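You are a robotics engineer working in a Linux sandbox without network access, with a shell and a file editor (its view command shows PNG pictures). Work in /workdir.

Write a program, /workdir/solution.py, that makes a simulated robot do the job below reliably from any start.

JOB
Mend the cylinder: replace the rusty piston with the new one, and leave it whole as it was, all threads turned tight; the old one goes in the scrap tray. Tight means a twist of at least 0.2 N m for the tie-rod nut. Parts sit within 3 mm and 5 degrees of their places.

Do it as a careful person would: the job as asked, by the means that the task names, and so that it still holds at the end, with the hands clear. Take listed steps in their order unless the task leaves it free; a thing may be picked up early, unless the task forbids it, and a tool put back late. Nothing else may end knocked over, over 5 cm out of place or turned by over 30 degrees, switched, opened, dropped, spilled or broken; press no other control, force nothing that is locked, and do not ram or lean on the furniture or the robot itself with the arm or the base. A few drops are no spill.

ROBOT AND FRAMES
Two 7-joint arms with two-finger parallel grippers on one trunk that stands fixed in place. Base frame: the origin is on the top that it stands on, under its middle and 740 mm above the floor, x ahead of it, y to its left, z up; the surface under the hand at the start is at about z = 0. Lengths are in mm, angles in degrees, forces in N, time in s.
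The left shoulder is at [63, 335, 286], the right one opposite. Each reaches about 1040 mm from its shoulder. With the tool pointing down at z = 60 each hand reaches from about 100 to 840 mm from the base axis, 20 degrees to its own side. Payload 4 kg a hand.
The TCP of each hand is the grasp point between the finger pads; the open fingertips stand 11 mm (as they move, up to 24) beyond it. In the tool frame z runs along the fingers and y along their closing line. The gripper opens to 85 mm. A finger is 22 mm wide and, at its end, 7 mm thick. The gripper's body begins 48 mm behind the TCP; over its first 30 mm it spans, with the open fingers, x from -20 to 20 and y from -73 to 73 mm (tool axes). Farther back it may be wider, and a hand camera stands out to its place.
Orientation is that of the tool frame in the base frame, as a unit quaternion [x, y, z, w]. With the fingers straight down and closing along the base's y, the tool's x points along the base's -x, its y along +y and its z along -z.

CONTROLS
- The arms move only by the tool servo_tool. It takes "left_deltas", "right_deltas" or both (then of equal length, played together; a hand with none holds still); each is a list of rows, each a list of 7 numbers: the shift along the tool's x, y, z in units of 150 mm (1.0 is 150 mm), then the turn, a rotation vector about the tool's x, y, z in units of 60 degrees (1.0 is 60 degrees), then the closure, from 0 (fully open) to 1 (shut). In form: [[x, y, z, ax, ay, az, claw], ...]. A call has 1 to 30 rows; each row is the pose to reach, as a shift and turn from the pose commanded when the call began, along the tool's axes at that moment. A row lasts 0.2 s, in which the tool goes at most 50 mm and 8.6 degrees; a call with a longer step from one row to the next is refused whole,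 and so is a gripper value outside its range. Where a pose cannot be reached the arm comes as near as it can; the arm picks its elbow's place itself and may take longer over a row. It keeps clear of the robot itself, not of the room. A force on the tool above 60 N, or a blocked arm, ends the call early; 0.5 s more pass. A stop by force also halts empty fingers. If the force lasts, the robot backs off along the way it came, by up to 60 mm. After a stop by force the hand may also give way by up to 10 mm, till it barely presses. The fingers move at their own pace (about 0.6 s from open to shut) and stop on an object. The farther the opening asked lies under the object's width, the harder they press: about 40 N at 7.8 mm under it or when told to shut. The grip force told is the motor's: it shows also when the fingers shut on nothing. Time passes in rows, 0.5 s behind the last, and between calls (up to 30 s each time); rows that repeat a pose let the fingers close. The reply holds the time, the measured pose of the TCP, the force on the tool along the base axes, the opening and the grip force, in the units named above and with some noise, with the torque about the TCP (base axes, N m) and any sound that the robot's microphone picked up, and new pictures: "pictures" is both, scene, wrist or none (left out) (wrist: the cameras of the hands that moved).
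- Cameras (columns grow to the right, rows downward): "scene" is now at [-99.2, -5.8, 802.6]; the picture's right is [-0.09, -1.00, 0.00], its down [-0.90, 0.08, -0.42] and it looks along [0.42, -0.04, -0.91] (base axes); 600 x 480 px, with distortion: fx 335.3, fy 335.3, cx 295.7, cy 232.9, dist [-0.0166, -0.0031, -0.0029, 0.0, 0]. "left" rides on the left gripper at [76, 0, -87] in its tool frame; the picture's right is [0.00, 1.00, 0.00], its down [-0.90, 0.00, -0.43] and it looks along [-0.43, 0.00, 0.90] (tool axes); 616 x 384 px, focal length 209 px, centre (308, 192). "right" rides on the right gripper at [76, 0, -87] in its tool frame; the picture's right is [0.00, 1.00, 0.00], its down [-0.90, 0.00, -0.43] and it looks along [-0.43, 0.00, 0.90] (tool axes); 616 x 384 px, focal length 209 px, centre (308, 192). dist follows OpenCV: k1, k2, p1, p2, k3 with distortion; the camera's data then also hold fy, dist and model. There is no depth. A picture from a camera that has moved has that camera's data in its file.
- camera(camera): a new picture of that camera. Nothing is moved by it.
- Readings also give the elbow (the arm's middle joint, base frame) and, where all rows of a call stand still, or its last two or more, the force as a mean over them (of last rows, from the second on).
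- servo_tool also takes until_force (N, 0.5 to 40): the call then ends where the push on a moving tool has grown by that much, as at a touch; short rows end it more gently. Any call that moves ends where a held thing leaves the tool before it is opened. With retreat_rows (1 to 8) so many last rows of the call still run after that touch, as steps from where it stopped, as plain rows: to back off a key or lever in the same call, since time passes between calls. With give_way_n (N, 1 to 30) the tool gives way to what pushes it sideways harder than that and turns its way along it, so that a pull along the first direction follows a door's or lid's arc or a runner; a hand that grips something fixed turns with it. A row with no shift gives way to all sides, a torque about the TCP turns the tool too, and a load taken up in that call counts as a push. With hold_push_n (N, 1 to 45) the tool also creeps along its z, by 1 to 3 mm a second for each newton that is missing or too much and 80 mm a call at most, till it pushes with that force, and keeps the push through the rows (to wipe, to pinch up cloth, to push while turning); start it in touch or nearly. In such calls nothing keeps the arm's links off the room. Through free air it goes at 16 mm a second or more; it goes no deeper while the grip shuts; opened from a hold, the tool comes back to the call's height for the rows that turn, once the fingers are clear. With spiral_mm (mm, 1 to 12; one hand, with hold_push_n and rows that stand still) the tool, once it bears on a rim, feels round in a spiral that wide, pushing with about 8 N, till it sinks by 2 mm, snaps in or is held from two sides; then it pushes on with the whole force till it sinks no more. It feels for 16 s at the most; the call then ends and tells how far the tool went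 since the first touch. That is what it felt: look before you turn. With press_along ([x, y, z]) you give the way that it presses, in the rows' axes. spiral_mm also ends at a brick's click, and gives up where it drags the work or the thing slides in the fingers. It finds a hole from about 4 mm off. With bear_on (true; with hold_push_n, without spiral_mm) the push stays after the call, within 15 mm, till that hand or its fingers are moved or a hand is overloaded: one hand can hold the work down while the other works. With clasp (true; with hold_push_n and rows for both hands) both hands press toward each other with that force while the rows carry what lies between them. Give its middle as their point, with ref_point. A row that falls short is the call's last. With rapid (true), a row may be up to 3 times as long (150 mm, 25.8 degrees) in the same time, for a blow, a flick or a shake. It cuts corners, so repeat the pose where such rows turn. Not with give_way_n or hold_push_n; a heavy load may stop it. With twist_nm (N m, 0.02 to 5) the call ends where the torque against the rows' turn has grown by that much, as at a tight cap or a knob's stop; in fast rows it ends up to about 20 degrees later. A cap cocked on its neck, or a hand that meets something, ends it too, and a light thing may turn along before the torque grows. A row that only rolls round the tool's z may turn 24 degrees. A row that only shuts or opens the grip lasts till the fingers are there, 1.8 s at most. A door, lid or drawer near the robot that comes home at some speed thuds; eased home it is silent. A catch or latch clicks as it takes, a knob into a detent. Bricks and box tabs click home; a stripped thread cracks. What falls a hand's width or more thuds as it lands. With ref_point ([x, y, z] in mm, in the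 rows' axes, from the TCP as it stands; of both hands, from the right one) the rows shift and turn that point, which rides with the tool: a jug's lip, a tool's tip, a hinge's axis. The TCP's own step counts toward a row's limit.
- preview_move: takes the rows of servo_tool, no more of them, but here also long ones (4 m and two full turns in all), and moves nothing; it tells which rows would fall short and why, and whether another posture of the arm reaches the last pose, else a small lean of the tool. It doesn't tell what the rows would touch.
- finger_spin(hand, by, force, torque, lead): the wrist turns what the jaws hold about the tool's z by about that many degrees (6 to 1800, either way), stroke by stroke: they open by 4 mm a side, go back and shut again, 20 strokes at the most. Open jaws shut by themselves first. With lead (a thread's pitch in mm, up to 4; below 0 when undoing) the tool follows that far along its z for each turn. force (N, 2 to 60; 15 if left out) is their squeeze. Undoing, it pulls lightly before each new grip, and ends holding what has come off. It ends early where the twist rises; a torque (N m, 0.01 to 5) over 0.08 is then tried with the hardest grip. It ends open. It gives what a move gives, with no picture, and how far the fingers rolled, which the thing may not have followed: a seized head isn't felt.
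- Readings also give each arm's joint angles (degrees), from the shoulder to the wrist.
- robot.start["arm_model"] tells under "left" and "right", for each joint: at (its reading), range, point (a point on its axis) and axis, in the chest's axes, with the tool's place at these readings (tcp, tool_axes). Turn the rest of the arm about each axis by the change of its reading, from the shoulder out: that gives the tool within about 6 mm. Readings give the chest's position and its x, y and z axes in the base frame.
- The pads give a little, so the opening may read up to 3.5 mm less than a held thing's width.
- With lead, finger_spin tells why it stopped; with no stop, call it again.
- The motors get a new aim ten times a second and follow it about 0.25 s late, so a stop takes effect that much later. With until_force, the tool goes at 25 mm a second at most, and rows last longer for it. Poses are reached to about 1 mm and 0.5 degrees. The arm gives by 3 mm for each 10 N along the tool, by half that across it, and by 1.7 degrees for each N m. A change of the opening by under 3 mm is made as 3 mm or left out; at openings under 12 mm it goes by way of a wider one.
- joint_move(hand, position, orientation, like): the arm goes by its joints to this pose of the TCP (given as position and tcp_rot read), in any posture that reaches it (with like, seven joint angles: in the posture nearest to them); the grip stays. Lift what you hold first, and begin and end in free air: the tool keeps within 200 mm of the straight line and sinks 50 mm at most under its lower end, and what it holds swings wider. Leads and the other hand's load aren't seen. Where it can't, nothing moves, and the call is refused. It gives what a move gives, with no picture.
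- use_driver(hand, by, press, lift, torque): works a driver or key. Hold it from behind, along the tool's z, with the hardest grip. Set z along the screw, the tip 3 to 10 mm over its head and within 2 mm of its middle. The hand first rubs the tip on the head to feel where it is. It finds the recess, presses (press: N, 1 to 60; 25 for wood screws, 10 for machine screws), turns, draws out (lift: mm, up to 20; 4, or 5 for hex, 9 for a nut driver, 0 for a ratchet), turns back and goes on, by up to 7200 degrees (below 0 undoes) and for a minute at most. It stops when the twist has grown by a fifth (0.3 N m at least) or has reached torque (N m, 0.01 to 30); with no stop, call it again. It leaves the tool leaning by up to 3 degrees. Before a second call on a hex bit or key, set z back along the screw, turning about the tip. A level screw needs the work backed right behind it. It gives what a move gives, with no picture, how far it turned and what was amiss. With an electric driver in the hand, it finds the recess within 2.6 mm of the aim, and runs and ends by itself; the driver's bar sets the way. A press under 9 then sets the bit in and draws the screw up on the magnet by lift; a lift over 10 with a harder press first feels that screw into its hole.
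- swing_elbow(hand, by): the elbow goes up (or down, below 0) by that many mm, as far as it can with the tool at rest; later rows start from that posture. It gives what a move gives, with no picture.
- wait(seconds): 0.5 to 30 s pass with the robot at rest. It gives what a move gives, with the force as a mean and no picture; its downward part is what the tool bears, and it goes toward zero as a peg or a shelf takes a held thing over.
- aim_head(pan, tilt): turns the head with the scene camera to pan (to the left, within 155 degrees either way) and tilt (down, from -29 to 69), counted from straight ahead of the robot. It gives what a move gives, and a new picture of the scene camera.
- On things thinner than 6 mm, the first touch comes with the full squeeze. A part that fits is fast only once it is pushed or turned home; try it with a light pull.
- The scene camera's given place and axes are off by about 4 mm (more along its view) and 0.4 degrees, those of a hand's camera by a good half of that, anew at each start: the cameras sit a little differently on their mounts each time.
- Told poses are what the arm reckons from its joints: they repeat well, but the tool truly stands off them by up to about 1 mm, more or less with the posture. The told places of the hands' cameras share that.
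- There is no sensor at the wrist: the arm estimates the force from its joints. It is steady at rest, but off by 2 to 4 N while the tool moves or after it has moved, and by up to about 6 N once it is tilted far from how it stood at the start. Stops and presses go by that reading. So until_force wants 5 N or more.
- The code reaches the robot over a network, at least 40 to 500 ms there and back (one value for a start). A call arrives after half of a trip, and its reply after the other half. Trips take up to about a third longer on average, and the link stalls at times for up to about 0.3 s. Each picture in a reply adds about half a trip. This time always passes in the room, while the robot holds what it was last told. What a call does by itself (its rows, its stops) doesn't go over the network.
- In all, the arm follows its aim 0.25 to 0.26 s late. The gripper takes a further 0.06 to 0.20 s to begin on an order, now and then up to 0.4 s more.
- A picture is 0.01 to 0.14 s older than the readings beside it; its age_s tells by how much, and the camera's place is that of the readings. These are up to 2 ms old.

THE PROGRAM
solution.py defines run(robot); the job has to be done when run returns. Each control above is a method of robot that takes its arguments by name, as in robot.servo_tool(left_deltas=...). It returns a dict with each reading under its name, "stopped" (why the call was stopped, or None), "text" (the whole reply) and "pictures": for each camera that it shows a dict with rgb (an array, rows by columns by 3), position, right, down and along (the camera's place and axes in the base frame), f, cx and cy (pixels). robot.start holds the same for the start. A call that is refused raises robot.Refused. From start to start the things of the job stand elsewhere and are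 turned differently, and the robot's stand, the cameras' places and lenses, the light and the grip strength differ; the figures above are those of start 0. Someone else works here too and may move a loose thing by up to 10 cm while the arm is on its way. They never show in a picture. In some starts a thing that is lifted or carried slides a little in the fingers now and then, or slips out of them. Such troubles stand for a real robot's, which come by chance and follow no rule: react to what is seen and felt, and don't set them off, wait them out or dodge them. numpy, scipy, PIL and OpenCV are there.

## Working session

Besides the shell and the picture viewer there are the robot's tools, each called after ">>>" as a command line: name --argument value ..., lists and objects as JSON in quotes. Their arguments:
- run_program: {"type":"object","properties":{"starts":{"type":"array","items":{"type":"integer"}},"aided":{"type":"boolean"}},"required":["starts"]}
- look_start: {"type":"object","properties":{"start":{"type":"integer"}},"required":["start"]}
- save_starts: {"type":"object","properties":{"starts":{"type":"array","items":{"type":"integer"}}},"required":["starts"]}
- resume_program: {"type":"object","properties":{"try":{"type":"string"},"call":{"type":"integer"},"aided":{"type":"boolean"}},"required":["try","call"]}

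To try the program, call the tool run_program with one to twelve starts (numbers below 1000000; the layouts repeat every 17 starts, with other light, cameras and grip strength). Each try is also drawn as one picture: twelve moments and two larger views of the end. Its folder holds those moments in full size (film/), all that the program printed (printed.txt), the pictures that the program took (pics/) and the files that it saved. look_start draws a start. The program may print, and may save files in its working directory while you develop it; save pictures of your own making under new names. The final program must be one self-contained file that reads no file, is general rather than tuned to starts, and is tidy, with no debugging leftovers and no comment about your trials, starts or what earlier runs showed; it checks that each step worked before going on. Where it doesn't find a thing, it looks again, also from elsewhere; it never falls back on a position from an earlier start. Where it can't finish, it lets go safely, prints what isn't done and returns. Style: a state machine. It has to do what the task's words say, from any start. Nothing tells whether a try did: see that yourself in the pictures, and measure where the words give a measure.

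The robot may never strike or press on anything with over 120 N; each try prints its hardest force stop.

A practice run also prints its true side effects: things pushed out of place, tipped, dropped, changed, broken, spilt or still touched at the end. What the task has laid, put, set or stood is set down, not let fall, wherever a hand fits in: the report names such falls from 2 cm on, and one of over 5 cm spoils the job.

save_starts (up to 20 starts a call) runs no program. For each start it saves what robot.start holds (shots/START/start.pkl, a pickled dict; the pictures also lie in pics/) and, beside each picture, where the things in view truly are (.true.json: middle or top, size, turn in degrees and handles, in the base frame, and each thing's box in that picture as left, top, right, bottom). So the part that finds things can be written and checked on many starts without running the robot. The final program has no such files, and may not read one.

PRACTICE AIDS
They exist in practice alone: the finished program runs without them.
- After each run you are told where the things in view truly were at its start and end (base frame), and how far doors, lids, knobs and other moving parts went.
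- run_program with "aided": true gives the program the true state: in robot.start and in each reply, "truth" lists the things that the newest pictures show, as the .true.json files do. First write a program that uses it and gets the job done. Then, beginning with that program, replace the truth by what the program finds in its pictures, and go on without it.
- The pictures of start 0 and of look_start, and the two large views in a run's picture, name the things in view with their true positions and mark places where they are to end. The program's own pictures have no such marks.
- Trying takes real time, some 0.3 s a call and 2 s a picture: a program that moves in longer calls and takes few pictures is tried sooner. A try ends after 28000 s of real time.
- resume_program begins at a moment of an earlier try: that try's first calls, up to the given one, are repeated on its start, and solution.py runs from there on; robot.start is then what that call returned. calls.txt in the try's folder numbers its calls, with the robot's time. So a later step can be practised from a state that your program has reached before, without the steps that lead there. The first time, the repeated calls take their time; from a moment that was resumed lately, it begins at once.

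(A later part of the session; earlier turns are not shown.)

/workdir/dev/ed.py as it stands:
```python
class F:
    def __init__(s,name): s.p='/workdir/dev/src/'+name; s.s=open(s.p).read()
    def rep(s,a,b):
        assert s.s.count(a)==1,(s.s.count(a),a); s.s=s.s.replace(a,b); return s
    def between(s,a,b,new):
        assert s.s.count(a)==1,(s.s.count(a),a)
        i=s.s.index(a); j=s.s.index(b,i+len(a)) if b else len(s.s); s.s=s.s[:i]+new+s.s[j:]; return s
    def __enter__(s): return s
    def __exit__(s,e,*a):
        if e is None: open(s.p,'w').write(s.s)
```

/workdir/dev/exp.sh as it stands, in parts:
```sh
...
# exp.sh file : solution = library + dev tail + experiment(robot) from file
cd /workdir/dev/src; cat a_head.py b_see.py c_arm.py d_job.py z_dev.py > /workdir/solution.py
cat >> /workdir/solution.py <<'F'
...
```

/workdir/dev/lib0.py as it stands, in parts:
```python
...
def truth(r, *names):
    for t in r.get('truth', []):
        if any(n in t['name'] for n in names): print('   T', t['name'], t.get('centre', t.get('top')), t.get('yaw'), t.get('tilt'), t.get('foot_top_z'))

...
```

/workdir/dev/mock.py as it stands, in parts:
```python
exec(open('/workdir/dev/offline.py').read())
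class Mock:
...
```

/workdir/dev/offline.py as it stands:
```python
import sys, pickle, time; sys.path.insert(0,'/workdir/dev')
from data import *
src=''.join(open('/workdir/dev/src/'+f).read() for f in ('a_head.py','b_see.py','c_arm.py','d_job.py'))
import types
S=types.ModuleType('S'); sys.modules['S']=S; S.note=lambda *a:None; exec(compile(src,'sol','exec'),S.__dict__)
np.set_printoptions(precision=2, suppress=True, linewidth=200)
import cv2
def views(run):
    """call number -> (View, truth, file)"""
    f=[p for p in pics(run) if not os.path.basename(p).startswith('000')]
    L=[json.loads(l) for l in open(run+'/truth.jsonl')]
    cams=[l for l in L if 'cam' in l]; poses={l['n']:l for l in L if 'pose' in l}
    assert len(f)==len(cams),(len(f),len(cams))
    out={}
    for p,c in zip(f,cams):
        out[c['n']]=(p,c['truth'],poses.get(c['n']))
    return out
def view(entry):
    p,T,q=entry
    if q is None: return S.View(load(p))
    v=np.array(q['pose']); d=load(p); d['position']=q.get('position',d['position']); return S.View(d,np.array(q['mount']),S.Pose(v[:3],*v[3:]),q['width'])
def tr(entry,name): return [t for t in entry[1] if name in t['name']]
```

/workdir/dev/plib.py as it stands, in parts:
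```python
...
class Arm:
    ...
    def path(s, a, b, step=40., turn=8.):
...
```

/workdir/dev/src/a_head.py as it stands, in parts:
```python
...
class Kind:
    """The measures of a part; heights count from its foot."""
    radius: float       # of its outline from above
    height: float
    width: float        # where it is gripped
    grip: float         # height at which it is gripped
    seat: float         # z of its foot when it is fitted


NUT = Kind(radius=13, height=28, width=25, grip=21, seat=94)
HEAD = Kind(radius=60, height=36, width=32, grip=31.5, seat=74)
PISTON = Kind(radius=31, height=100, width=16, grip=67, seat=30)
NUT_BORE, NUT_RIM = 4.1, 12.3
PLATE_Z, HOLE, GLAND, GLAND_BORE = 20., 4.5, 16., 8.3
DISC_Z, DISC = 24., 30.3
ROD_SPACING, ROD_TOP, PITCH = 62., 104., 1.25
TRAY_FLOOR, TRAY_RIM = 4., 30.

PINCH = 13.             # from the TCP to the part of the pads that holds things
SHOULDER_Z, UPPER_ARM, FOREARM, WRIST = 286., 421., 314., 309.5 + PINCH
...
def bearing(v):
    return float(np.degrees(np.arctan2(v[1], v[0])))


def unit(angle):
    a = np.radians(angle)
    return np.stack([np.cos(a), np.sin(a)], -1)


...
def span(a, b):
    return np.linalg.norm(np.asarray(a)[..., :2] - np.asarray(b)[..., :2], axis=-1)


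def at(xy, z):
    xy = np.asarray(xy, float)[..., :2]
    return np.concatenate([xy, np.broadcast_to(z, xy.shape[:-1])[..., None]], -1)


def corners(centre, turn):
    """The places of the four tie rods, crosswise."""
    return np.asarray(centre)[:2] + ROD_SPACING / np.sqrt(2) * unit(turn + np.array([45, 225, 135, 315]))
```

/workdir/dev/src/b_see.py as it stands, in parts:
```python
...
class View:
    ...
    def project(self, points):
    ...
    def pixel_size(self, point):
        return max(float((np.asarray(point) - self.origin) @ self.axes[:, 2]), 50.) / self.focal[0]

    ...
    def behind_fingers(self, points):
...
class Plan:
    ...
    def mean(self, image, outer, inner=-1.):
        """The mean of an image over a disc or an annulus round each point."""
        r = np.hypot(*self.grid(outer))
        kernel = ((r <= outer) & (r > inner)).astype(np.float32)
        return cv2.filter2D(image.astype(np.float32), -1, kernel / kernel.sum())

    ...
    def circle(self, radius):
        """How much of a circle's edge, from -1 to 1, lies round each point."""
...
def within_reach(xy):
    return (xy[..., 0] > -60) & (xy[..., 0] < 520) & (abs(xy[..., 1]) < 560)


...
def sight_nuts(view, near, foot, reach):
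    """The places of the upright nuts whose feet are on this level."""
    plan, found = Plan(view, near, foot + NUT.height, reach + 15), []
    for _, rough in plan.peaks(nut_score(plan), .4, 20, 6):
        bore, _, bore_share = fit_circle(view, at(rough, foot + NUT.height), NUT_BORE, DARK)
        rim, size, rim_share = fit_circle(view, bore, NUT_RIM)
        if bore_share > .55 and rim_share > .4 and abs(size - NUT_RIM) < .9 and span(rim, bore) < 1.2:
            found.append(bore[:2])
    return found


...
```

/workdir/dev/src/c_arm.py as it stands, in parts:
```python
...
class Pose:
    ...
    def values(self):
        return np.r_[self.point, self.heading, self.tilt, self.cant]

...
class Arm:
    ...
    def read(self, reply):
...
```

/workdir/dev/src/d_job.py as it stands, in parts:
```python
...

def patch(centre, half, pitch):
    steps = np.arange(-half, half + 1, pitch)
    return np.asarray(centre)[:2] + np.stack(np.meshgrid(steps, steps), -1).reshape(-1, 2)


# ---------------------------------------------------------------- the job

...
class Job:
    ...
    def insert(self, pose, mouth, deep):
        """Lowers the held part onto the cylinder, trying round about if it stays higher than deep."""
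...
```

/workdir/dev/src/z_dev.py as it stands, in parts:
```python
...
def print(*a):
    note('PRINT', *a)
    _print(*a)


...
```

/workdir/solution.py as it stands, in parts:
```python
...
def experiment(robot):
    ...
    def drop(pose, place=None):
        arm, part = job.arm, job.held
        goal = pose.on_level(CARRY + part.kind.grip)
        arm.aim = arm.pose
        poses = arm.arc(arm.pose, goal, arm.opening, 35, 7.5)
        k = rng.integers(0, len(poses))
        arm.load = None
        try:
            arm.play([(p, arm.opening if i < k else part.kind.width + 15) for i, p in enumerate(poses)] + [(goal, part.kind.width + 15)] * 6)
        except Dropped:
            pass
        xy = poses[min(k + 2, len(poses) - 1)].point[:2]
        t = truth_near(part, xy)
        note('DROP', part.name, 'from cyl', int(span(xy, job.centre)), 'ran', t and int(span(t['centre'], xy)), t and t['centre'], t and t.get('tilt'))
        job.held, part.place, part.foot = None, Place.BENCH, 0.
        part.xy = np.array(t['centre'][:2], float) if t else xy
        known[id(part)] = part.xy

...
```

>>> run_program --starts '[68,69,74,75,81,82,83,84]' --aided true

```text
start 68: the program ran to its end; ended at 672 s after 290 calls; force stops 0; side effects: cy piston old was dropped, not set down; cy nut2 was dropped, not set down; cy nut1 was dropped, not set down; cy piston was dropped, not set down; cy nut0 was dropped, not set down; cy nut3 was dropped, not set down; picture: runs/022_start68/film.png
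truly, at the start (base frame, mm): new piston middle [184.0, -280.0, 50.0], turned 142.0 degrees; cylinder head middle [247.0, -111.0, 92.0], turned -90.0 degrees; tie-rod nut middle [223.0, -80.0, 108.0], turned -90.0 degrees; tie-rod nut middle [223.0, -142.0, 108.0], turned -90.0 degrees; tie-rod nut middle [285.0, -80.0, 108.0], turned -90.0 degrees; tie-rod nut middle [285.0, -142.0, 108.0], turned -90.0 degrees; rusty piston middle [254.0, -111.0, 80.0], turned -90.0 degrees; scrap tray top [224.0, 152.0, 4.0], turned -62.0 degrees; cylinder leaflet middle [582.0, -112.0, 133.0], turned -93.0 degrees; stock carton middle [599.0, 206.0, 45.0], turned -91.0 degrees; black solenoid middle [369.0, -371.0, 16.0], turned -93.0 degrees; green solenoid middle [389.0, -491.0, 16.0], turned -99.0 degrees; stock carton middle [599.0, -428.0, 50.0], turned -90.0 degrees
truly, at the end (base frame, mm): new piston middle [232.0, -206.0, 55.0], turned 130.0 degrees; cylinder head middle [500.0, 57.0, 18.0], turned -11.0 degrees; tie-rod nut middle [320.0, -144.0, 12.0], turned 168.0 degrees; tie-rod nut middle [349.0, -161.0, 12.0], turned -122.0 degrees; tie-rod nut middle [331.0, -113.0, 14.0], turned -151.0 degrees; tie-rod nut middle [408.0, -172.0, 12.0], turned -109.0 degrees; rusty piston middle [218.0, 143.0, 54.0], turned -76.0 degrees; scrap tray top [224.0, 152.0, 4.0], turned -62.0 degrees; green solenoid middle [389.0, -491.0, 16.0], turned -99.0 degrees; black solenoid middle [369.0, -371.0, 16.0], turned -93.0 degrees

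start 69: the program ran to its end; ended at 645 s after 290 calls; force stops 0; side effects: cy piston old was dropped, not set down; cy head was dropped, not set down; cy nut0 was dropped, not set down; cy nut3 was dropped, not set down; cy nut2 was dropped, not set down; cy nut1 was dropped, not set down; picture: runs/022_start69/film.png
truly, at the start (base frame, mm): new piston middle [242.0, -327.0, 50.0], turned 109.0 degrees; cylinder head middle [247.0, -161.0, 92.0], turned -90.0 degrees; tie-rod nut middle [223.0, -130.0, 108.0], turned -90.0 degrees; tie-rod nut middle [223.0, -192.0, 108.0], turned -90.0 degrees; tie-rod nut middle [285.0, -130.0, 108.0], turned -90.0 degrees; tie-rod nut middle [285.0, -192.0, 108.0], turned -90.0 degrees; rusty piston middle [254.0, -161.0, 80.0], turned -90.0 degrees; scrap tray top [265.0, 108.0, 4.0], turned -105.0 degrees; cylinder leaflet middle [548.0, -161.0, 133.0], turned -90.0 degrees; stock carton middle [599.0, 156.0, 45.0], turned -91.0 degrees; green solenoid middle [389.0, -541.0, 16.0], turned -99.0 degrees; stock carton middle [599.0, -658.0, 65.0], turned -90.0 degrees; stock carton middle [599.0, -478.0, 50.0], turned -90.0 degrees; black solenoid middle [369.0, -421.0, 16.0], turned -93.0 degrees; stock carton middle [599.0, 336.0, 60.0], turned -90.0 degrees; scrap tray middle [265.0, 108.0, 15.0], turned -105.0 degrees
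truly, at the end (base frame, mm): new piston middle [213.0, -333.0, 50.0], turned 112.0 degrees; cylinder head middle [124.0, -172.0, 18.0], turned -66.0 degrees; tie-rod nut middle [367.0, -59.0, 14.0], turned -172.0 degrees; tie-rod nut middle [175.0, -61.0, 14.0], turned -167.0 degrees; tie-rod nut middle [331.0, -112.0, 14.0], turned -148.0 degrees; tie-rod nut middle [234.0, -78.0, 14.0], turned 165.0 degrees; rusty piston middle [300.0, -40.0, 50.0], turned -55.0 degrees; scrap tray top [266.0, 111.0, 4.0], turned -104.0 degrees; green solenoid middle [389.0, -541.0, 16.0], turned -99.0 degrees; black solenoid middle [369.0, -421.0, 16.0], turned -93.0 degrees

start 74: the program ran to its end; ended at 619 s after 285 calls; force stops 0; side effects: cy piston old was dropped, not set down; cy piston was dropped, not set down; cy nut3 was dropped, not set down; cy head was dropped, not set down; cy nut0 was dropped, not set down; picture: runs/022_start74/film.png
truly, at the start (base frame, mm): new piston middle [108.0, -124.0, 50.0], turned 68.0 degrees; cylinder head middle [197.0, 39.0, 92.0], turned -90.0 degrees; tie-rod nut middle [173.0, 70.0, 108.0], turned -90.0 degrees; tie-rod nut middle [173.0, 8.0, 108.0], turned -90.0 degrees; tie-rod nut middle [235.0, 70.0, 108.0], turned -90.0 degrees; tie-rod nut middle [235.0, 8.0, 108.0], turned -90.0 degrees; rusty piston middle [204.0, 39.0, 80.0], turned -90.0 degrees; scrap tray top [220.0, 299.0, 4.0], turned -96.0 degrees; cylinder leaflet middle [511.0, 39.0, 133.0], turned -92.0 degrees; stock carton middle [549.0, 356.0, 45.0], turned -91.0 degrees; stock carton middle [549.0, 536.0, 60.0], turned -89.0 degrees; black solenoid middle [319.0, -221.0, 16.0], turned -93.0 degrees; scrap tray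 middle [220.0, 299.0, 15.0], turned -96.0 degrees; stock carton middle [549.0, -278.0, 50.0], turned -89.0 degrees
truly, at the end (base frame, mm): new piston middle [77.0, -140.0, 22.0], turned -147.0 degrees; cylinder head middle [272.0, -57.0, 18.0], turned -165.0 degrees; tie-rod nut middle [245.0, 151.0, 11.0], turned 108.0 degrees; tie-rod nut middle [104.0, 145.0, 11.0], turned -31.0 degrees; tie-rod nut middle [284.0, 89.0, 14.0], turned -105.0 degrees; tie-rod nut middle [274.0, 65.0, 14.0], turned -101.0 degrees; rusty piston middle [237.0, 347.0, 26.0], turned 22.0 degrees; scrap tray top [220.0, 301.0, 4.0], turned -96.0 degrees; stock carton middle [549.0, 536.0, 60.0], turned -89.0 degrees; green solenoid middle [339.0, -341.0, 16.0], turned -99.0 degrees; stock carton middle [549.0, -458.0, 65.0], turned -90.0 degrees

start 75: the program ran to its end; ended at 299 s after 118 calls; force stops 0; side effects: cy nut1 is still touched; picture: runs/022_start75/film.png
truly, at the start (base frame, mm): new piston middle [299.0, -286.0, 50.0], turned 129.0 degrees; cylinder head middle [247.0, -111.0, 92.0], turned -90.0 degrees; tie-rod nut middle [223.0, -80.0, 108.0], turned -90.0 degrees; tie-rod nut middle [223.0, -142.0, 108.0], turned -90.0 degrees; tie-rod nut middle [285.0, -80.0, 108.0], turned -90.0 degrees; tie-rod nut middle [285.0, -142.0, 108.0], turned -90.0 degrees; rusty piston middle [254.0, -111.0, 80.0], turned -90.0 degrees; scrap tray top [227.0, 198.0, 4.0], turned -77.0 degrees; stock carton middle [599.0, -428.0, 50.0], turned -89.0 degrees; stock carton middle [599.0, -608.0, 65.0], turned -90.0 degrees; green solenoid middle [389.0, -491.0, 16.0], turned -99.0 degrees; black solenoid middle [369.0, -371.0, 16.0], turned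 -93.0 degrees; cylinder leaflet middle [570.0, -114.0, 133.0], turned -91.0 degrees; stock carton middle [599.0, 206.0, 45.0], turned -91.0 degrees; stock carton middle [599.0, -806.0, 60.0], turned -89.0 degrees
truly, at the end (base frame, mm): new piston middle [299.0, -286.0, 50.0], turned 129.0 degrees; cylinder head middle [247.0, -111.0, 92.0], turned -90.0 degrees; tie-rod nut middle [223.0, -80.0, 108.0], turned -90.0 degrees; tie-rod nut middle [218.0, -112.0, 108.0], turned -47.0 degrees; tie-rod nut middle [236.0, 61.0, 11.0], turned 163.0 degrees; tie-rod nut middle [285.0, -142.0, 108.0], turned -90.0 degrees; rusty piston middle [254.0, -111.0, 80.0], turned -90.0 degrees; scrap tray top [227.0, 198.0, 4.0], turned -77.0 degrees; scrap tray middle [227.0, 198.0, 15.0], turned -77.0 degrees; cylinder leaflet middle [570.0, -114.0, 133.0], turned -91.0 degrees; black solenoid middle [369.0, -371.0, 16.0], turned -93.0 degrees; green solenoid middle [389.0, -491.0, 16.0], turned -99.0 degrees
Proxy(robot))
    ~~~~^^^^^^^^^^^^^^^
  File "solution.py", line 1389, in _run
    experiment(robot)
    ~~~~~~~~~~^^^^^^^
  File "solution.py", line 1427, in experiment
    job.remove_nut()
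    ~~~~~~~~~~~~~~^^
  File "solution.py", line 1098, in remove_nut
    self.lower_round(nut, nut.grasp(nut.low, nut.undone), NUT.width + 9)
    ~~~~~~~~~~~~~~~~^^^^^^^^^^^^^^^^^^^^^^^^^^^^^^^^^^^^^^^^^^^^^^^^^^^^
  File "solution.py", line 914, in lower_round
    raise Hindered(f'the fingers met something on the way to the {part.name}')
<run_path>.Hindered: the fingers met something on the way to the nut

start 81: the program ran to its end; ended at 651 s after 296 calls; force stops 0; side effects: cy piston old was dropped, not set down; cy nut0 was dropped, not set down; cy nut1 was dropped, not set down; cy nut2 was dropped, not set down; cy piston was dropped, not set down; cy nut3 was dropped, not set down; picture: runs/022_start81/film.png
truly, at the start (base frame, mm): new piston middle [215.0, -356.0, 50.0], turned -142.0 degrees; cylinder head middle [197.0, -161.0, 92.0], turned -90.0 degrees; tie-rod nut middle [173.0, -130.0, 108.0], turned -90.0 degrees; tie-rod nut middle [173.0, -192.0, 108.0], turned -90.0 degrees; tie-rod nut middle [235.0, -130.0, 108.0], turned -90.0 degrees; tie-rod nut middle [235.0, -192.0, 108.0], turned -90.0 degrees; rusty piston middle [204.0, -161.0, 80.0], turned -90.0 degrees; scrap tray top [163.0, 67.0, 4.0], turned -99.0 degrees; stock carton middle [549.0, -478.0, 50.0], turned -90.0 degrees; stock carton middle [549.0, -658.0, 65.0], turned -90.0 degrees; green solenoid middle [339.0, -541.0, 16.0], turned -99.0 degrees; black solenoid middle [319.0, -421.0, 16.0], turned -93.0 degrees; cylinder leaflet middle [404.0, -161.0, 133.0], turned -90.0 degrees; stock carton middle [549.0, 156.0, 45.0], turned -91.0 degrees; stock carton middle [549.0, -856.0, 60.0], turned -90.0 degrees
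truly, at the end (base frame, mm): new piston middle [226.0, -355.0, 50.0], turned -143.0 degrees; cylinder head middle [-21.0, -179.0, 18.0], turned -51.0 degrees; tie-rod nut middle [287.0, -1.0, 14.0], turned -99.0 degrees; tie-rod nut middle [315.0, 104.0, 14.0], turned -25.0 degrees; tie-rod nut middle [262.0, 79.0, 12.0], turned 79.0 degrees; tie-rod nut middle [401.0, 131.0, 11.0], turned 57.0 degrees; rusty piston middle [167.0, 34.0, 54.0], turned -81.0 degrees; scrap tray top [163.0, 67.0, 4.0], turned -99.0 degrees; green solenoid middle [339.0, -541.0, 16.0], turned -99.0 degrees; black solenoid middle [319.0, -421.0, 16.0], turned -93.0 degrees; stock carton middle [549.0, -658.0, 65.0], turned -90.0 degrees; stock carton middle [549.0, -478.0, 50.0], turned -90.0 degrees

start 82: the program ran to its end; ended at 632 s after 289 calls; force stops 0; side effects: cy piston old was dropped, not set down; cy nut1 was dropped, not set down; cy piston was dropped, not set down; cy nut3 was dropped, not set down; cy nut2 was dropped, not set down; picture: runs/022_start82/film.png
truly, at the start (base frame, mm): new piston middle [242.0, -249.0, 50.0], turned -32.0 degrees; cylinder head middle [247.0, -111.0, 92.0], turned -90.0 degrees; tie-rod nut middle [223.0, -80.0, 108.0], turned -90.0 degrees; tie-rod nut middle [223.0, -142.0, 108.0], turned -90.0 degrees; tie-rod nut middle [285.0, -80.0, 108.0], turned -90.0 degrees; tie-rod nut middle [285.0, -142.0, 108.0], turned -90.0 degrees; rusty piston middle [254.0, -111.0, 80.0], turned -90.0 degrees; scrap tray top [238.0, 159.0, 4.0], turned -91.0 degrees; stock carton middle [599.0, 206.0, 45.0], turned -91.0 degrees; cylinder leaflet middle [526.0, -111.0, 133.0], turned -92.0 degrees; black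 solenoid middle [369.0, -371.0, 16.0], turned -93.0 degrees; stock carton middle [599.0, 386.0, 60.0], turned -90.0 degrees; green solenoid middle [389.0, -491.0, 16.0], turned -99.0 degrees; stock carton middle [599.0, -428.0, 50.0], turned -90.0 degrees; scrap tray middle [238.0, 159.0, 15.0], turned -91.0 degrees
truly, at the end (base frame, mm): new piston middle [251.0, -457.0, 22.0], turned -134.0 degrees; cylinder head middle [93.0, -161.0, 18.0], turned -53.0 degrees; tie-rod nut middle [285.0, 45.0, 14.0], turned -2.0 degrees; tie-rod nut middle [368.0, -47.0, 14.0], turned -75.0 degrees; tie-rod nut middle [324.0, -16.0, 11.0], turned 176.0 degrees; rusty piston middle [263.0, 201.0, 26.0], turned 43.0 degrees; scrap tray top [238.0, 159.0, 4.0], turned -91.0 degrees; black solenoid middle [369.0, -371.0, 16.0], turned -93.0 degrees; green solenoid middle [389.0, -491.0, 16.0], turned -99.0 degrees; stock carton middle [599.0, -428.0, 50.0], turned -90.0 degrees; stock carton middle [599.0, -608.0, 65.0], turned -90.0 degrees
1444, in experiment
    job.arm.park(); robot.camera(camera='scene')
    ~~~~~~~~~~~~^^
  File "solution.py", line 669, in park
    self.move(*self.way(Pose(np.array([280., 540. * self.side, 390.]), 0.), 300), opening=85)
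    ~~~~~~~~~^^^^^^^^^^^^^^^^^^^^^^^^^^^^^^^^^^^^^^^^^^^^^^^^^^^^^^^^^^^^^^^^^^^^^^^^^^^^^^^^
  File "solution.py", line 607, in move
    self.play([(pose, opening) for pose in poses[1:]])
    ~~~~~~~~~^^^^^^^^^^^^^^^^^^^^^^^^^^^^^^^^^^^^^^^^^
  File "solution.py", line 595, in play
    raise Hindered(stopped or 'the arm falls short')
<run_path>.Hindered: the arm falls short

start 83: the program ran to its end; ended at 690 s after 297 calls; force stops 0; side effects: cy piston old was dropped, not set down; cy nut2 was dropped, not set down; cy piston was dropped, not set down; cy nut1 was dropped, not set down; cy head was dropped, not set down; cy nut3 was dropped, not set down; picture: runs/022_start83/film.png
truly, at the start (base frame, mm): new piston middle [71.0, -134.0, 50.0], turned 11.0 degrees; cylinder head middle [197.0, -11.0, 92.0], turned -90.0 degrees; tie-rod nut middle [173.0, 20.0, 108.0], turned -90.0 degrees; tie-rod nut middle [173.0, -42.0, 108.0], turned -90.0 degrees; tie-rod nut middle [235.0, 20.0, 108.0], turned -90.0 degrees; tie-rod nut middle [235.0, -42.0, 108.0], turned -90.0 degrees; rusty piston middle [204.0, -11.0, 80.0], turned -90.0 degrees; scrap tray top [239.0, 324.0, 4.0], turned -115.0 degrees; cylinder leaflet middle [517.0, -11.0, 133.0], turned -88.0 degrees; stock carton middle [549.0, 306.0, 45.0], turned -91.0 degrees; stock carton middle [549.0, 486.0, 60.0], turned -89.0 degrees; stock carton middle [549.0, -328.0, 50.0], turned -89.0 degrees; black solenoid middle [319.0, -271.0, 16.0], turned -93.0 degrees; scrap tray middle [239.0, 324.0, 15.0], turned -115.0 degrees; green solenoid middle [339.0, -391.0, 16.0], turned -99.0 degrees
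truly, at the end (base frame, mm): new piston middle [193.0, -47.0, 87.0], turned -7.0 degrees; cylinder head middle [225.0, -157.0, 18.0], turned -95.0 degrees; tie-rod nut middle [225.0, 200.0, 12.0], turned 167.0 degrees; tie-rod nut middle [326.0, 64.0, 14.0], turned -159.0 degrees; tie-rod nut middle [321.0, -81.0, 14.0], turned -175.0 degrees; tie-rod nut middle [273.0, 99.0, 14.0], turned -127.0 degrees; rusty piston middle [230.0, 330.0, 54.0], turned -24.0 degrees; scrap tray top [239.0, 324.0, 4.0], turned -115.0 degrees; green solenoid middle [339.0, -391.0, 16.0], turned -99.0 degrees; stock carton middle [549.0, -508.0, 65.0], turned -90.0 degrees; stock carton middle [549.0, 486.0, 60.0], turned -89.0 degrees

start 84: the program ran to its end; ended at 651 s after 297 calls; force stops 0; side effects: cy piston old was dropped, not set down; cy nut0 was dropped, not set down; cy nut2 was dropped, not set down; cy nut3 was dropped, not set down; cy nut1 was dropped, not set down; cy piston was dropped, not set down; picture: runs/022_start84/film.png
truly, at the start (base frame, mm): new piston middle [266.0, -208.0, 50.0], turned -2.0 degrees; cylinder head middle [247.0, -11.0, 92.0], turned -90.0 degrees; tie-rod nut middle [223.0, 20.0, 108.0], turned -90.0 degrees; tie-rod nut middle [223.0, -42.0, 108.0], turned -90.0 degrees; tie-rod nut middle [285.0, 20.0, 108.0], turned -90.0 degrees; tie-rod nut middle [285.0, -42.0, 108.0], turned -90.0 degrees; rusty piston middle [254.0, -11.0, 80.0], turned -90.0 degrees; scrap tray top [237.0, 244.0, 4.0], turned -109.0 degrees; cylinder leaflet middle [553.0, -12.0, 133.0], turned -89.0 degrees; black solenoid middle [369.0, -271.0, 16.0], turned -93.0 degrees; stock carton middle [599.0, 306.0, 45.0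], turned -91.0 degrees; stock carton middle [599.0, -328.0, 50.0], turned -90.0 degrees; scrap tray middle [237.0, 244.0, 15.0], turned -109.0 degrees; green solenoid middle [389.0, -391.0, 16.0], turned -99.0 degrees; stock carton middle [599.0, 486.0, 60.0], turned -90.0 degrees
truly, at the end (base frame, mm): new piston middle [281.0, -117.0, 50.0], turned 15.0 degrees; cylinder head middle [376.0, -17.0, 18.0], turned -79.0 degrees; tie-rod nut middle [86.0, 154.0, 12.0], turned -26.0 degrees; tie-rod nut middle [323.0, 95.0, 14.0], turned 165.0 degrees; tie-rod nut middle [446.0, -33.0, 11.0], turned -169.0 degrees; tie-rod nut middle [241.0, 293.0, 18.0], turned 156.0 degrees; rusty piston middle [282.0, 236.0, 26.0], turned 2.0 degrees; scrap tray top [238.0, 248.0, 4.0], turned -108.0 degrees; green solenoid middle [389.0, -391.0, 16.0], turned -99.0 degrees
```

```bash
cd /workdir; for r in runs/022_*; do echo "== ${r: -2} $(grep -h '^# calib' $r/log.txt | awk '{print $(NF-1)}')"; grep -E '^# (DROP|ERR)' $r/log.txt | sed 's/# DROP //; s/from cyl/c/; s/\.0//g; s/, /,/g' | tr '\n' ';'; echo; done; grep -B3 "Traceback" runs/022_start82/log.txt | head -3 | cut -c1-300
```

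```text
== 68 0.18
nut c 85 ran 11 [330,-113,14] 0;nut c 89 ran 11 [326,-145,14] 0;nut c 82 ran 24 [312,-130,33] 55;nut c 66 ran 7 [320,-144,12] 90;head c 170 ran 128 [500,57,18] 0;rusty piston c 260 ran 5 [218,143,54] 0;new piston c 0 ran 97 [232,-206,55] 12;
== 69 0.17
nut c 103 ran 12 [331,-112,14] 0;nut c 139 ran 13 [175,-61,14] 0;nut c 161 ran 9 [367,-59,14] 0;nut c 103 ran 18 [234,-78,14] 0;head c 192 ran 63 [124,-172,18] 0;rusty piston c 185 ran 68 [300,-40,50] 0;new piston c 65 ran 113 [213,-333,50] 0;
== 74 0.16
nut c 77 ran 17 [283,91,14] 180;nut c 30 ran 143 [104,145,11] 74;nut c 147 ran 65 [245,151,11] 75;nut c 99 ran 30 [274,65,14] 0;head c 134 ran 17 [272,-57,18] 180;rusty piston c 251 ran 62 [237,347,26] 107;new piston c 32 ran 187 [77,-140,22] 107;
== 75 0.11
nut c 89 ran 83 [236,61,11] 75;nut c 80 ran 63 [218,-112,108] 1;
== 81 0.09
nut c 283 ran 55 [262,79,12] 90;nut c 307 ran 23 [315,104,14] 0;nut c 217 ran 37 [287,-1,14] 0;nut c 356 ran 88 [401,131,11] 74;head c 128 ran 99 [-21,-179,18] 180;rusty piston c 233 ran 35 [167,34,54] 0;new piston c 97 ran 98 [226,-355,50] 0;
== 82 0.18
nut c 103 ran 52 [368,-47,14] 180;nut c 96 ran 261 [364,225,12] 90;nut c 49 ran 112 [285,45,14] 180;nut c 102 ran 142 [324,-16,11] 74;head c 186 ran 19 [93,-161,18] 0;rusty piston c 245 ran 70 [263,201,26] 107;new piston c 27 ran 318 [251,-457,22] 107;
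== 83 0.14
nut c 139 ran 3 [321,-81,14] 0;nut c 139 ran 3 [326,64,14] 0;nut c 104 ran 118 [225,200,12] 90;nut c 150 ran 22 [273,99,14] 0;head c 181 ran 33 [225,-157,18] 0;rusty piston c 335 ran 7 [230,330,54] 0;new piston c 0 ran 37 [193,-47,87] 83;
== 84 0.16
nut c 120 ran 126 [446,-33,11] 75;nut c 139 ran 60 [323,95,14] 180;nut c 86 ran 149 [86,154,12] 90;nut c 19 ran 193 [250,202,18] 180;head c 90 ran 73 [276,-12,138] 50;rusty piston c 256 ran 53 [282,236,26] 107;new piston c 31 ran 77 [281,-117,50] 0;
288 camera camera=left
  T new 251,-457,22 y-134.0 t107; head 93,-161,18 y-53.0 t0; nut 285,45,14 y-2.0 t180; nut 364,225,12 y-52.0 t90; nut 368,-47,14 y-75.0 t180; nut 324,-16,11 y176.0 t74; rusty 263,201,26 y43.0 t107; scrap tray 238,159,4 y-91.0 tNone
289 t631.5 servo l  n=30 o=85 p 253.0 -443.9 250.7 h-75.7 t20.5 c-0.3 F 0.9 -2.1 -6.2 Mz 0.16 w 85.2 0.0 q 75 68 -1 1 1 89 0  left hand out of reach, approached as far as the arm can: row 3 (row 3: joint 4 at its end (1 is at the shoulder); short by 10.0 mm and 0.0 degrees)
```

```bash
cd /workdir; cat > /tmp/sheet.py <<'E'
exec(open('/workdir/dev/offline.py').read())
import glob
C=[];Pp=[]
for run in sorted(glob.glob('runs/022_*')):
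    V=views(run); ks=[k for k in sorted(V) if V[k][2]][-14:]
    seen={}
    for k in ks:
        v=view(V[k])
        for t in V[k][1]:
            if 'centre' not in t or 'tray' in t['name']: continue
            c=np.array(t['centre'],float)
            if (t.get('tilt') or 0)<5 and not ('nut' in t['name'] and c[2]>16): continue
            d=np.linalg.norm(c-v.origin)+2*S.span(c,v.pose.point); key=tuple(c)
            if key not in seen or d<seen[key][0]: seen[key]=(d,v,t)
    for d,v,t in seen.values():
        c=np.array(t['centre'],float); u=v.project(c).astype(int); h=int((30 if 'nut' in t['name'] else 85)/v.pixel_size(c))
        im=np.pad(v.picture['rgb'],((200,200),(200,200),(0,0)))[u[1]+200-h:u[1]+200+h,u[0]+200-h:u[0]+200+h]
        if im.size==0: continue
        n=160 if 'nut' in t['name'] else 240
        im=cv2.resize(im,(n,n),interpolation=cv2.INTER_CUBIC); cv2.putText(im,f"{run[-2:]} t{t.get('tilt')} z{c[2]:.0f}",(2,12),0,.45,(255,255,0),1)
        (C if n==160 else Pp).append(im)
def grid(L,w): L=L+[np.zeros_like(L[0])]*(-len(L)%w); return np.vstack([np.hstack(L[i:i+w]) for i in range(0,len(L),w)])
cv2.imwrite('/tmp/m.png',np.vstack([grid(C,9),grid(Pp,6)])[...,::-1])
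E
python3 /tmp/sheet.py; python3 -c "
import json;print(json.loads(open('/workdir/runs/022_start82/truth.jsonl').read().split('\n')[-3])['truth'][:3])"
```

```text
[{'name': 'new piston', 'centre': [251.0, -457.0, 22.0], 'size': [62.0, 62.0, 100.0], 'yaw': -134.0, 'tilt': 107, 'foot_top_z': [-33.0, 76.0]}, {'name': 'cylinder head', 'centre': [93.0, -161.0, 18.0], 'size': [84.0, 98.0, 36.0], 'yaw': -53.0, 'tilt': 0, 'foot_top_z': [0.0, 36.0]}, {'name': 'tie-rod nut', 'centre': [285.0, 45.0, 14.0], 'size': [25.0, 25.0, 28.0], 'yaw': -2.0, 'tilt': 180, 'foot_top_z': [0.0, 28.0]}]
```

View /tmp/m.png

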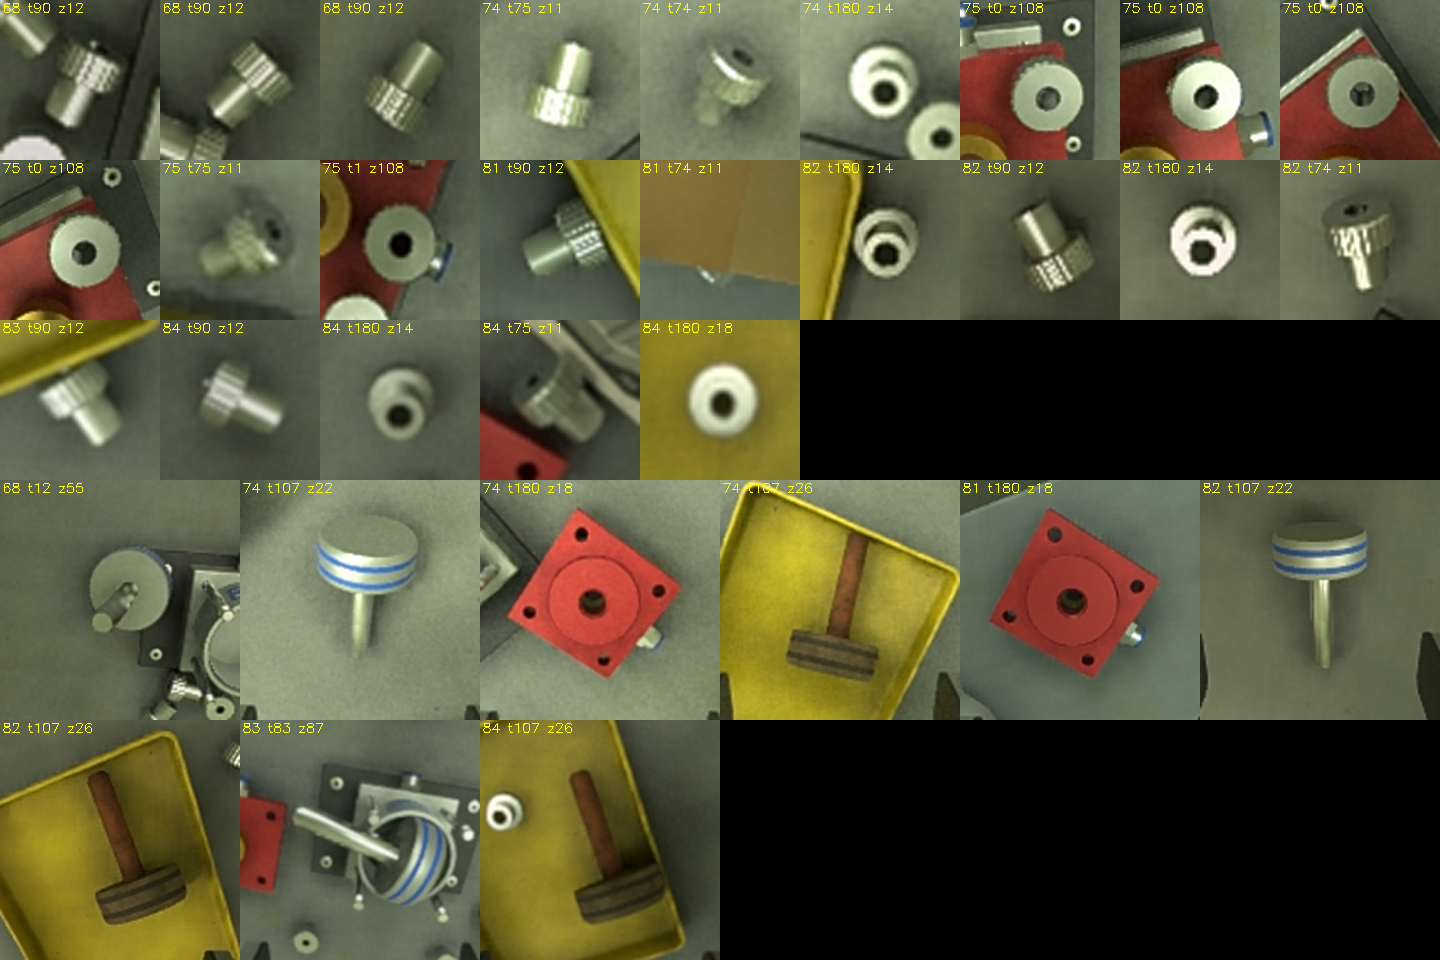

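```bash
cd /workdir; cat > dev/src/b_lie.py <<'E'


# ---------------------------------------------------------------- things that have fallen

def attitude(lean, side):
    """The axis of a part whose top leans by an angle toward a bearing."""
    lean = np.radians(lean)
    return at(np.sin(lean)[..., None] * unit(side), np.cos(lean))


def lean_of(axis):
    return float(np.degrees(np.arccos(np.clip(axis[2], -1, 1))))


def rest_height(kind, axis):
    """How far a part's middle is above its lowest point."""
    return max(radius * np.hypot(*axis[:2]) - (height - kind.height / 2) * axis[2]
               for low, high, radius in kind.drums for height in (low, high))


def edge_marks(kind):
    """Short strokes along the edges of a part as seen from its +y side: their places and their runs."""
    rings = [(height, radius) for low, high, radius in kind.drums for height in (low, high)]
    rings += [(height, kind.bore) for height in (kind.drums[0][0], kind.height) if kind.bore]
    rays, places, runs = unit(np.arange(11, 360, 22.5)), [], []
    for height, radius in rings:
        places += list(at(radius * rays, height))
        runs += list(at(radius * np.pi / 8 * rays[:, ::-1] * (-1, 1), 0))
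    for low, high, radius in kind.drums:
        for share in np.arange(.1, 1, .2):
            places += [(side * radius, 0, low + share * (high - low)) for side in (-1, 1)]
            runs += [(0, 0, (high - low) / 5)] * 2
    return np.array(places), np.array(runs)


class Edges:
    """The edges in a picture, for matching with a part in any attitude."""

    def __init__(self, view, blur):
        self.view = view
        gy, gx = np.gradient(cv2.GaussianBlur(np.log(view.rgb + 12), (0, 0), .6), axis=(0, 1))
        xx, yy, xy = (gx * gx).mean(-1), (gy * gy).mean(-1), (gx * gy).mean(-1)
        field = np.dstack([yy - xx, -2 * xy, xx + yy]) / (xx + yy + .04 ** 2)[..., None]
        self.field = cv2.GaussianBlur(field, (0, 0), blur)

    def likeness(self, kind, middles, axes):
        """How much of a part's edges, up to 1, shows for each of these places and attitudes."""
        view, (places, runs) = self.view, edge_marks(kind)
        sight = view.origin - middles
        across = np.cross(axes, sight)
        across /= np.linalg.norm(across, axis=1, keepdims=True) + 1e-9
        frames = np.stack([across, np.cross(across, axes), axes], 1)
        _, out, up = np.einsum('nij,nj->in', frames, sight)[..., None] + 1e-6
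        shows, (x, y, z) = True, places.T
        for low, high, radius in kind.drums:
            half = np.sqrt(((radius - .3) ** 2 - x ** 2).clip(0))
            ends = np.sort([(low - z) / up, (high - z) / up], 0)
            enters = np.maximum(np.maximum((-half - y) / out, ends[0]), 1e-3)
            shows = shows & (enters >= np.minimum((half - y) / out, ends[1]))
        points = middles[:, None] + (places - (0, 0, kind.height / 2)) @ frames
        uv = view.project(points)
        du, dv = np.moveaxis(view.project(points + runs @ frames) - uv, -1, 0)
        length = np.hypot(du, dv) + 1e-6
        field = cv2.remap(self.field, uv.astype(np.float32), None, cv2.INTER_LINEAR)
        match = (field[..., 0] * (du * du - dv * dv) + field[..., 1] * 2 * du * dv) / length
        return (match * shows * ~view.behind_fingers(points)).sum(1) / (length * shows).sum(1)


def refine(edges, kind, middle, axis, spread):
    """The best match near a guess, over several pictures: its likeness, middle and axis."""
    random, best = np.random.default_rng(0), np.r_[middle, axis]
    scatter = np.diag(np.r_[spread, [min(.25, 2 * spread[0] / kind.height)] * 3] ** 2)
    for _ in range(8):
        tries = np.r_[[best], random.multivariate_normal(best, scatter, 200)]
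        tries[:, 3:] /= np.linalg.norm(tries[:, 3:], axis=1, keepdims=True)
        scores = np.mean([e.likeness(kind, tries[:, :3], tries[:, 3:]) for e in edges], 0)
        best, scatter = tries[scores.argmax()], .7 * np.cov(tries[np.argsort(scores)[-20:]].T) + .3 * scatter
    return float(scores.max()), best[:3], best[3:]


def attitudes(kind):
    sides = np.arange(0, 360, 600 / kind.height if kind is PISTON else 20)
    return [attitude(lean, side) for lean in kind.leans for side in (sides if lean % 180 else [0.])]


def fallen_guesses(view, kind, near, reach, level):
    """Where and how a part may be lying on a level, the likeliest first."""
    pitch = 1.5 + kind.height / 25
    edges, xy = Edges(view, 1.), patch(near, reach, pitch)
    size = int(kind.width / view.pixel_size(at(near, level)))
    busy = cv2.blur(edges.field[..., 2], (size, size))
    uv = view.project(at(xy, level + kind.width / 2))[None].astype(np.float32)
    xy = xy[(cv2.remap(busy, uv, None, cv2.INTER_NEAREST)[0] > .2) & within_reach(xy)]
    found = []
    for axis in attitudes(kind) if len(xy) else []:
        middles = at(xy, level + rest_height(kind, axis))
        scores = edges.likeness(kind, middles, np.tile(axis, (len(xy), 1)))
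        found += [(scores[k], middles[k], axis) for k in np.argsort(scores)[-30:]]
    kept = []
    for _, middle, axis in sorted(found, key=lambda f: -f[0]):
        if len(kept) < 12 and all(span(middle, m) > 3 * pitch or axis @ a < .8 for m, a in kept):
            kept.append((middle, axis))
    sharp = [Edges(view, .5)]
    return sorted((refine(sharp, kind, *guess, (pitch / 2, pitch / 2, 1)) for guess in kept), key=lambda f: -f[0])
E
python3 - <<'E'
import sys; sys.path.insert(0,'dev')
from ed import F
with F('a_head.py') as f:
    f.between("    seat: float ","NUT_BORE,",'''    seat: float         # z of its foot when it is fitted
    drums: tuple        # its round sections, as (from, to, radius)
    bore: float         # radius of the hole through them
    leans: tuple        # angles off the upright at which it tends to come to rest


NUT = Kind(radius=13, height=28, width=25, grip=21, seat=94,
           drums=((0, 15, 7.5), (15, 28, 12.4)), bore=4.1, leans=(0, 74, 90, 180))
HEAD = Kind(radius=60, height=36, width=32, grip=31.5, seat=74,
            drums=((20, 36, 16),), bore=8.3, leans=(0, 25))
PISTON = Kind(radius=31, height=100, width=16, grip=67, seat=30,
              drums=((0, 24, 30.5), (24, 100, 8)), bore=0, leans=(0, 85, 107))
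''')
    f.rep("def corners(",'''def patch(centre, half, pitch):
    steps = np.arange(-half, half + 1, pitch)
    return np.asarray(centre)[:2] + np.stack(np.meshgrid(steps, steps), -1).reshape(-1, 2)


def corners(''')
with F('d_job.py') as f:
    f.between("def patch(","# -----","")
E
sed -i 's/b_see.py c_arm.py/b_see.py b_lie.py c_arm.py/' dev/build.sh dev/exp.sh; sed -i "s/'b_see.py','c_arm.py'/'b_see.py','b_lie.py','c_arm.py'/" dev/offline.py
cat > /tmp/lie1.py <<'E'
exec(open('/workdir/dev/offline.py').read())
import glob
def draw(v,kind,m,a,im,sc,off):
    pl,_=S.edge_marks(kind); n=np.cross(a,v.origin-m); n/=np.linalg.norm(n); F=np.array([n,np.cross(n,a),a])
    for u in v.project(m+(pl-(0,0,kind.height/2))@F): cv2.circle(im,tuple(((u-off+.5)*sc).astype(int)),1,(255,0,255),-1)
C=[]
for run in sorted(glob.glob('runs/022_*')):
    V=views(run); ks=[k for k in sorted(V) if V[k][2]][-14:]; near={}
    for k in ks:
        v=view(V[k])
        for t in tr(V[k],'nut'):
            c=np.array(t['centre'],float)
            if t['tilt']>5 and S.span(c,v.pose.point)<130: near.setdefault(tuple(c),[]).append((S.span(c,v.pose.point)+v.pose.z,v,t))
    for c,L in near.items():
        L.sort(key=lambda x:x[0]); _,v,t=L[0]; c=np.array(c); out=[]
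        if v.pose.z>200 and len(L)<2: continue
        G=S.fallen_guesses(v,S.NUT,c,12,2)
        E=[S.Edges(x[1],.5) for x in L[:3]]
        s,m,a=max((S.refine(E,S.NUT,g[1],g[2],(1.5,1.5,3)) for g in G[:6]),key=lambda r:r[0])
        print(run[-2:],t['tilt'],len(E),'one %.2f lean %d'%(G[0][0],S.lean_of(G[0][2])),'all %.2f'%s,m-c,int(S.lean_of(a)))
        u=v.project(c).astype(int); h=int(25/v.pixel_size(c)); im=cv2.resize(np.pad(v.picture['rgb'],((200,200),(200,200),(0,0)))[u[1]+200-h:u[1]+200+h,u[0]+200-h:u[0]+200+h],(230,230),interpolation=cv2.INTER_CUBIC)
        draw(v,S.NUT,m,a,im,230/(2*h),u-h); C.append(im)
def grid(L,w): L=L+[np.zeros_like(L[0])]*(-len(L)%w); return np.vstack([np.hstack(L[i:i+w]) for i in range(0,len(L),w)])
cv2.imwrite('/tmp/m.png',grid(C,6)[...,::-1])
E
time python3 /tmp/lie1.py
```

```text
68 90 3 one 0.46 lean 83 all 0.42 [-11.71   6.55   7.28] 78
68 90 3 one 0.55 lean 95 all 0.47 [-0.22 -1.49  2.24] 90
68 90 3 one 0.41 lean 90 all 0.42 [ 0.59 -2.31  2.41] 100
74 75 3 one 0.40 lean 85 all 0.37 [ 0.21 -0.49  2.42] 73
74 180 3 one 0.78 lean 175 all 0.68 [ -1.03  -1.75 -16.78] 9
74 74 2 one 0.44 lean 79 all 0.41 [ 0.31 -0.22 -1.37] 78
75 75 2 one 0.41 lean 63 all 0.40 [-0.03  0.08 11.58] 62
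81 90 3 one 0.53 lean 97 all 0.42 [-1.28  0.29 -1.03] 88
81 74 3 one 0.19 lean 110 all 0.27 [-0.22  0.61  0.99] 74
82 180 3 one 0.73 lean 173 all 0.71 [ 0.69 -0.81  1.76] 178
82 180 3 one 0.77 lean 14 all 0.65 [ -1.4    0.93 -13.51] 8
82 74 3 one 0.41 lean 76 all 0.41 [ 0.09 -0.03  1.9 ] 77
82 90 3 one 0.44 lean 95 all 0.41 [ 0.56 -1.1   0.82] 93
83 90 3 one 0.56 lean 103 all 0.48 [0.6  1.51 0.46] 84
84 75 2 one 0.46 lean 98 all 0.43 [-1.47 -4.17 -4.85] 87
84 180 3 one 0.66 lean 175 all 0.69 [ -0.76   0.92 -11.83] 1
84 90 2 one 0.41 lean 96 all 0.32 [0.03 0.49 1.94] 95
84 180 3 one 0.63 lean 26 all 0.76 [-2.48  2.22 -9.67] 12
real	0m22.070s
user	0m22.128s
sys	0m0.136s
```

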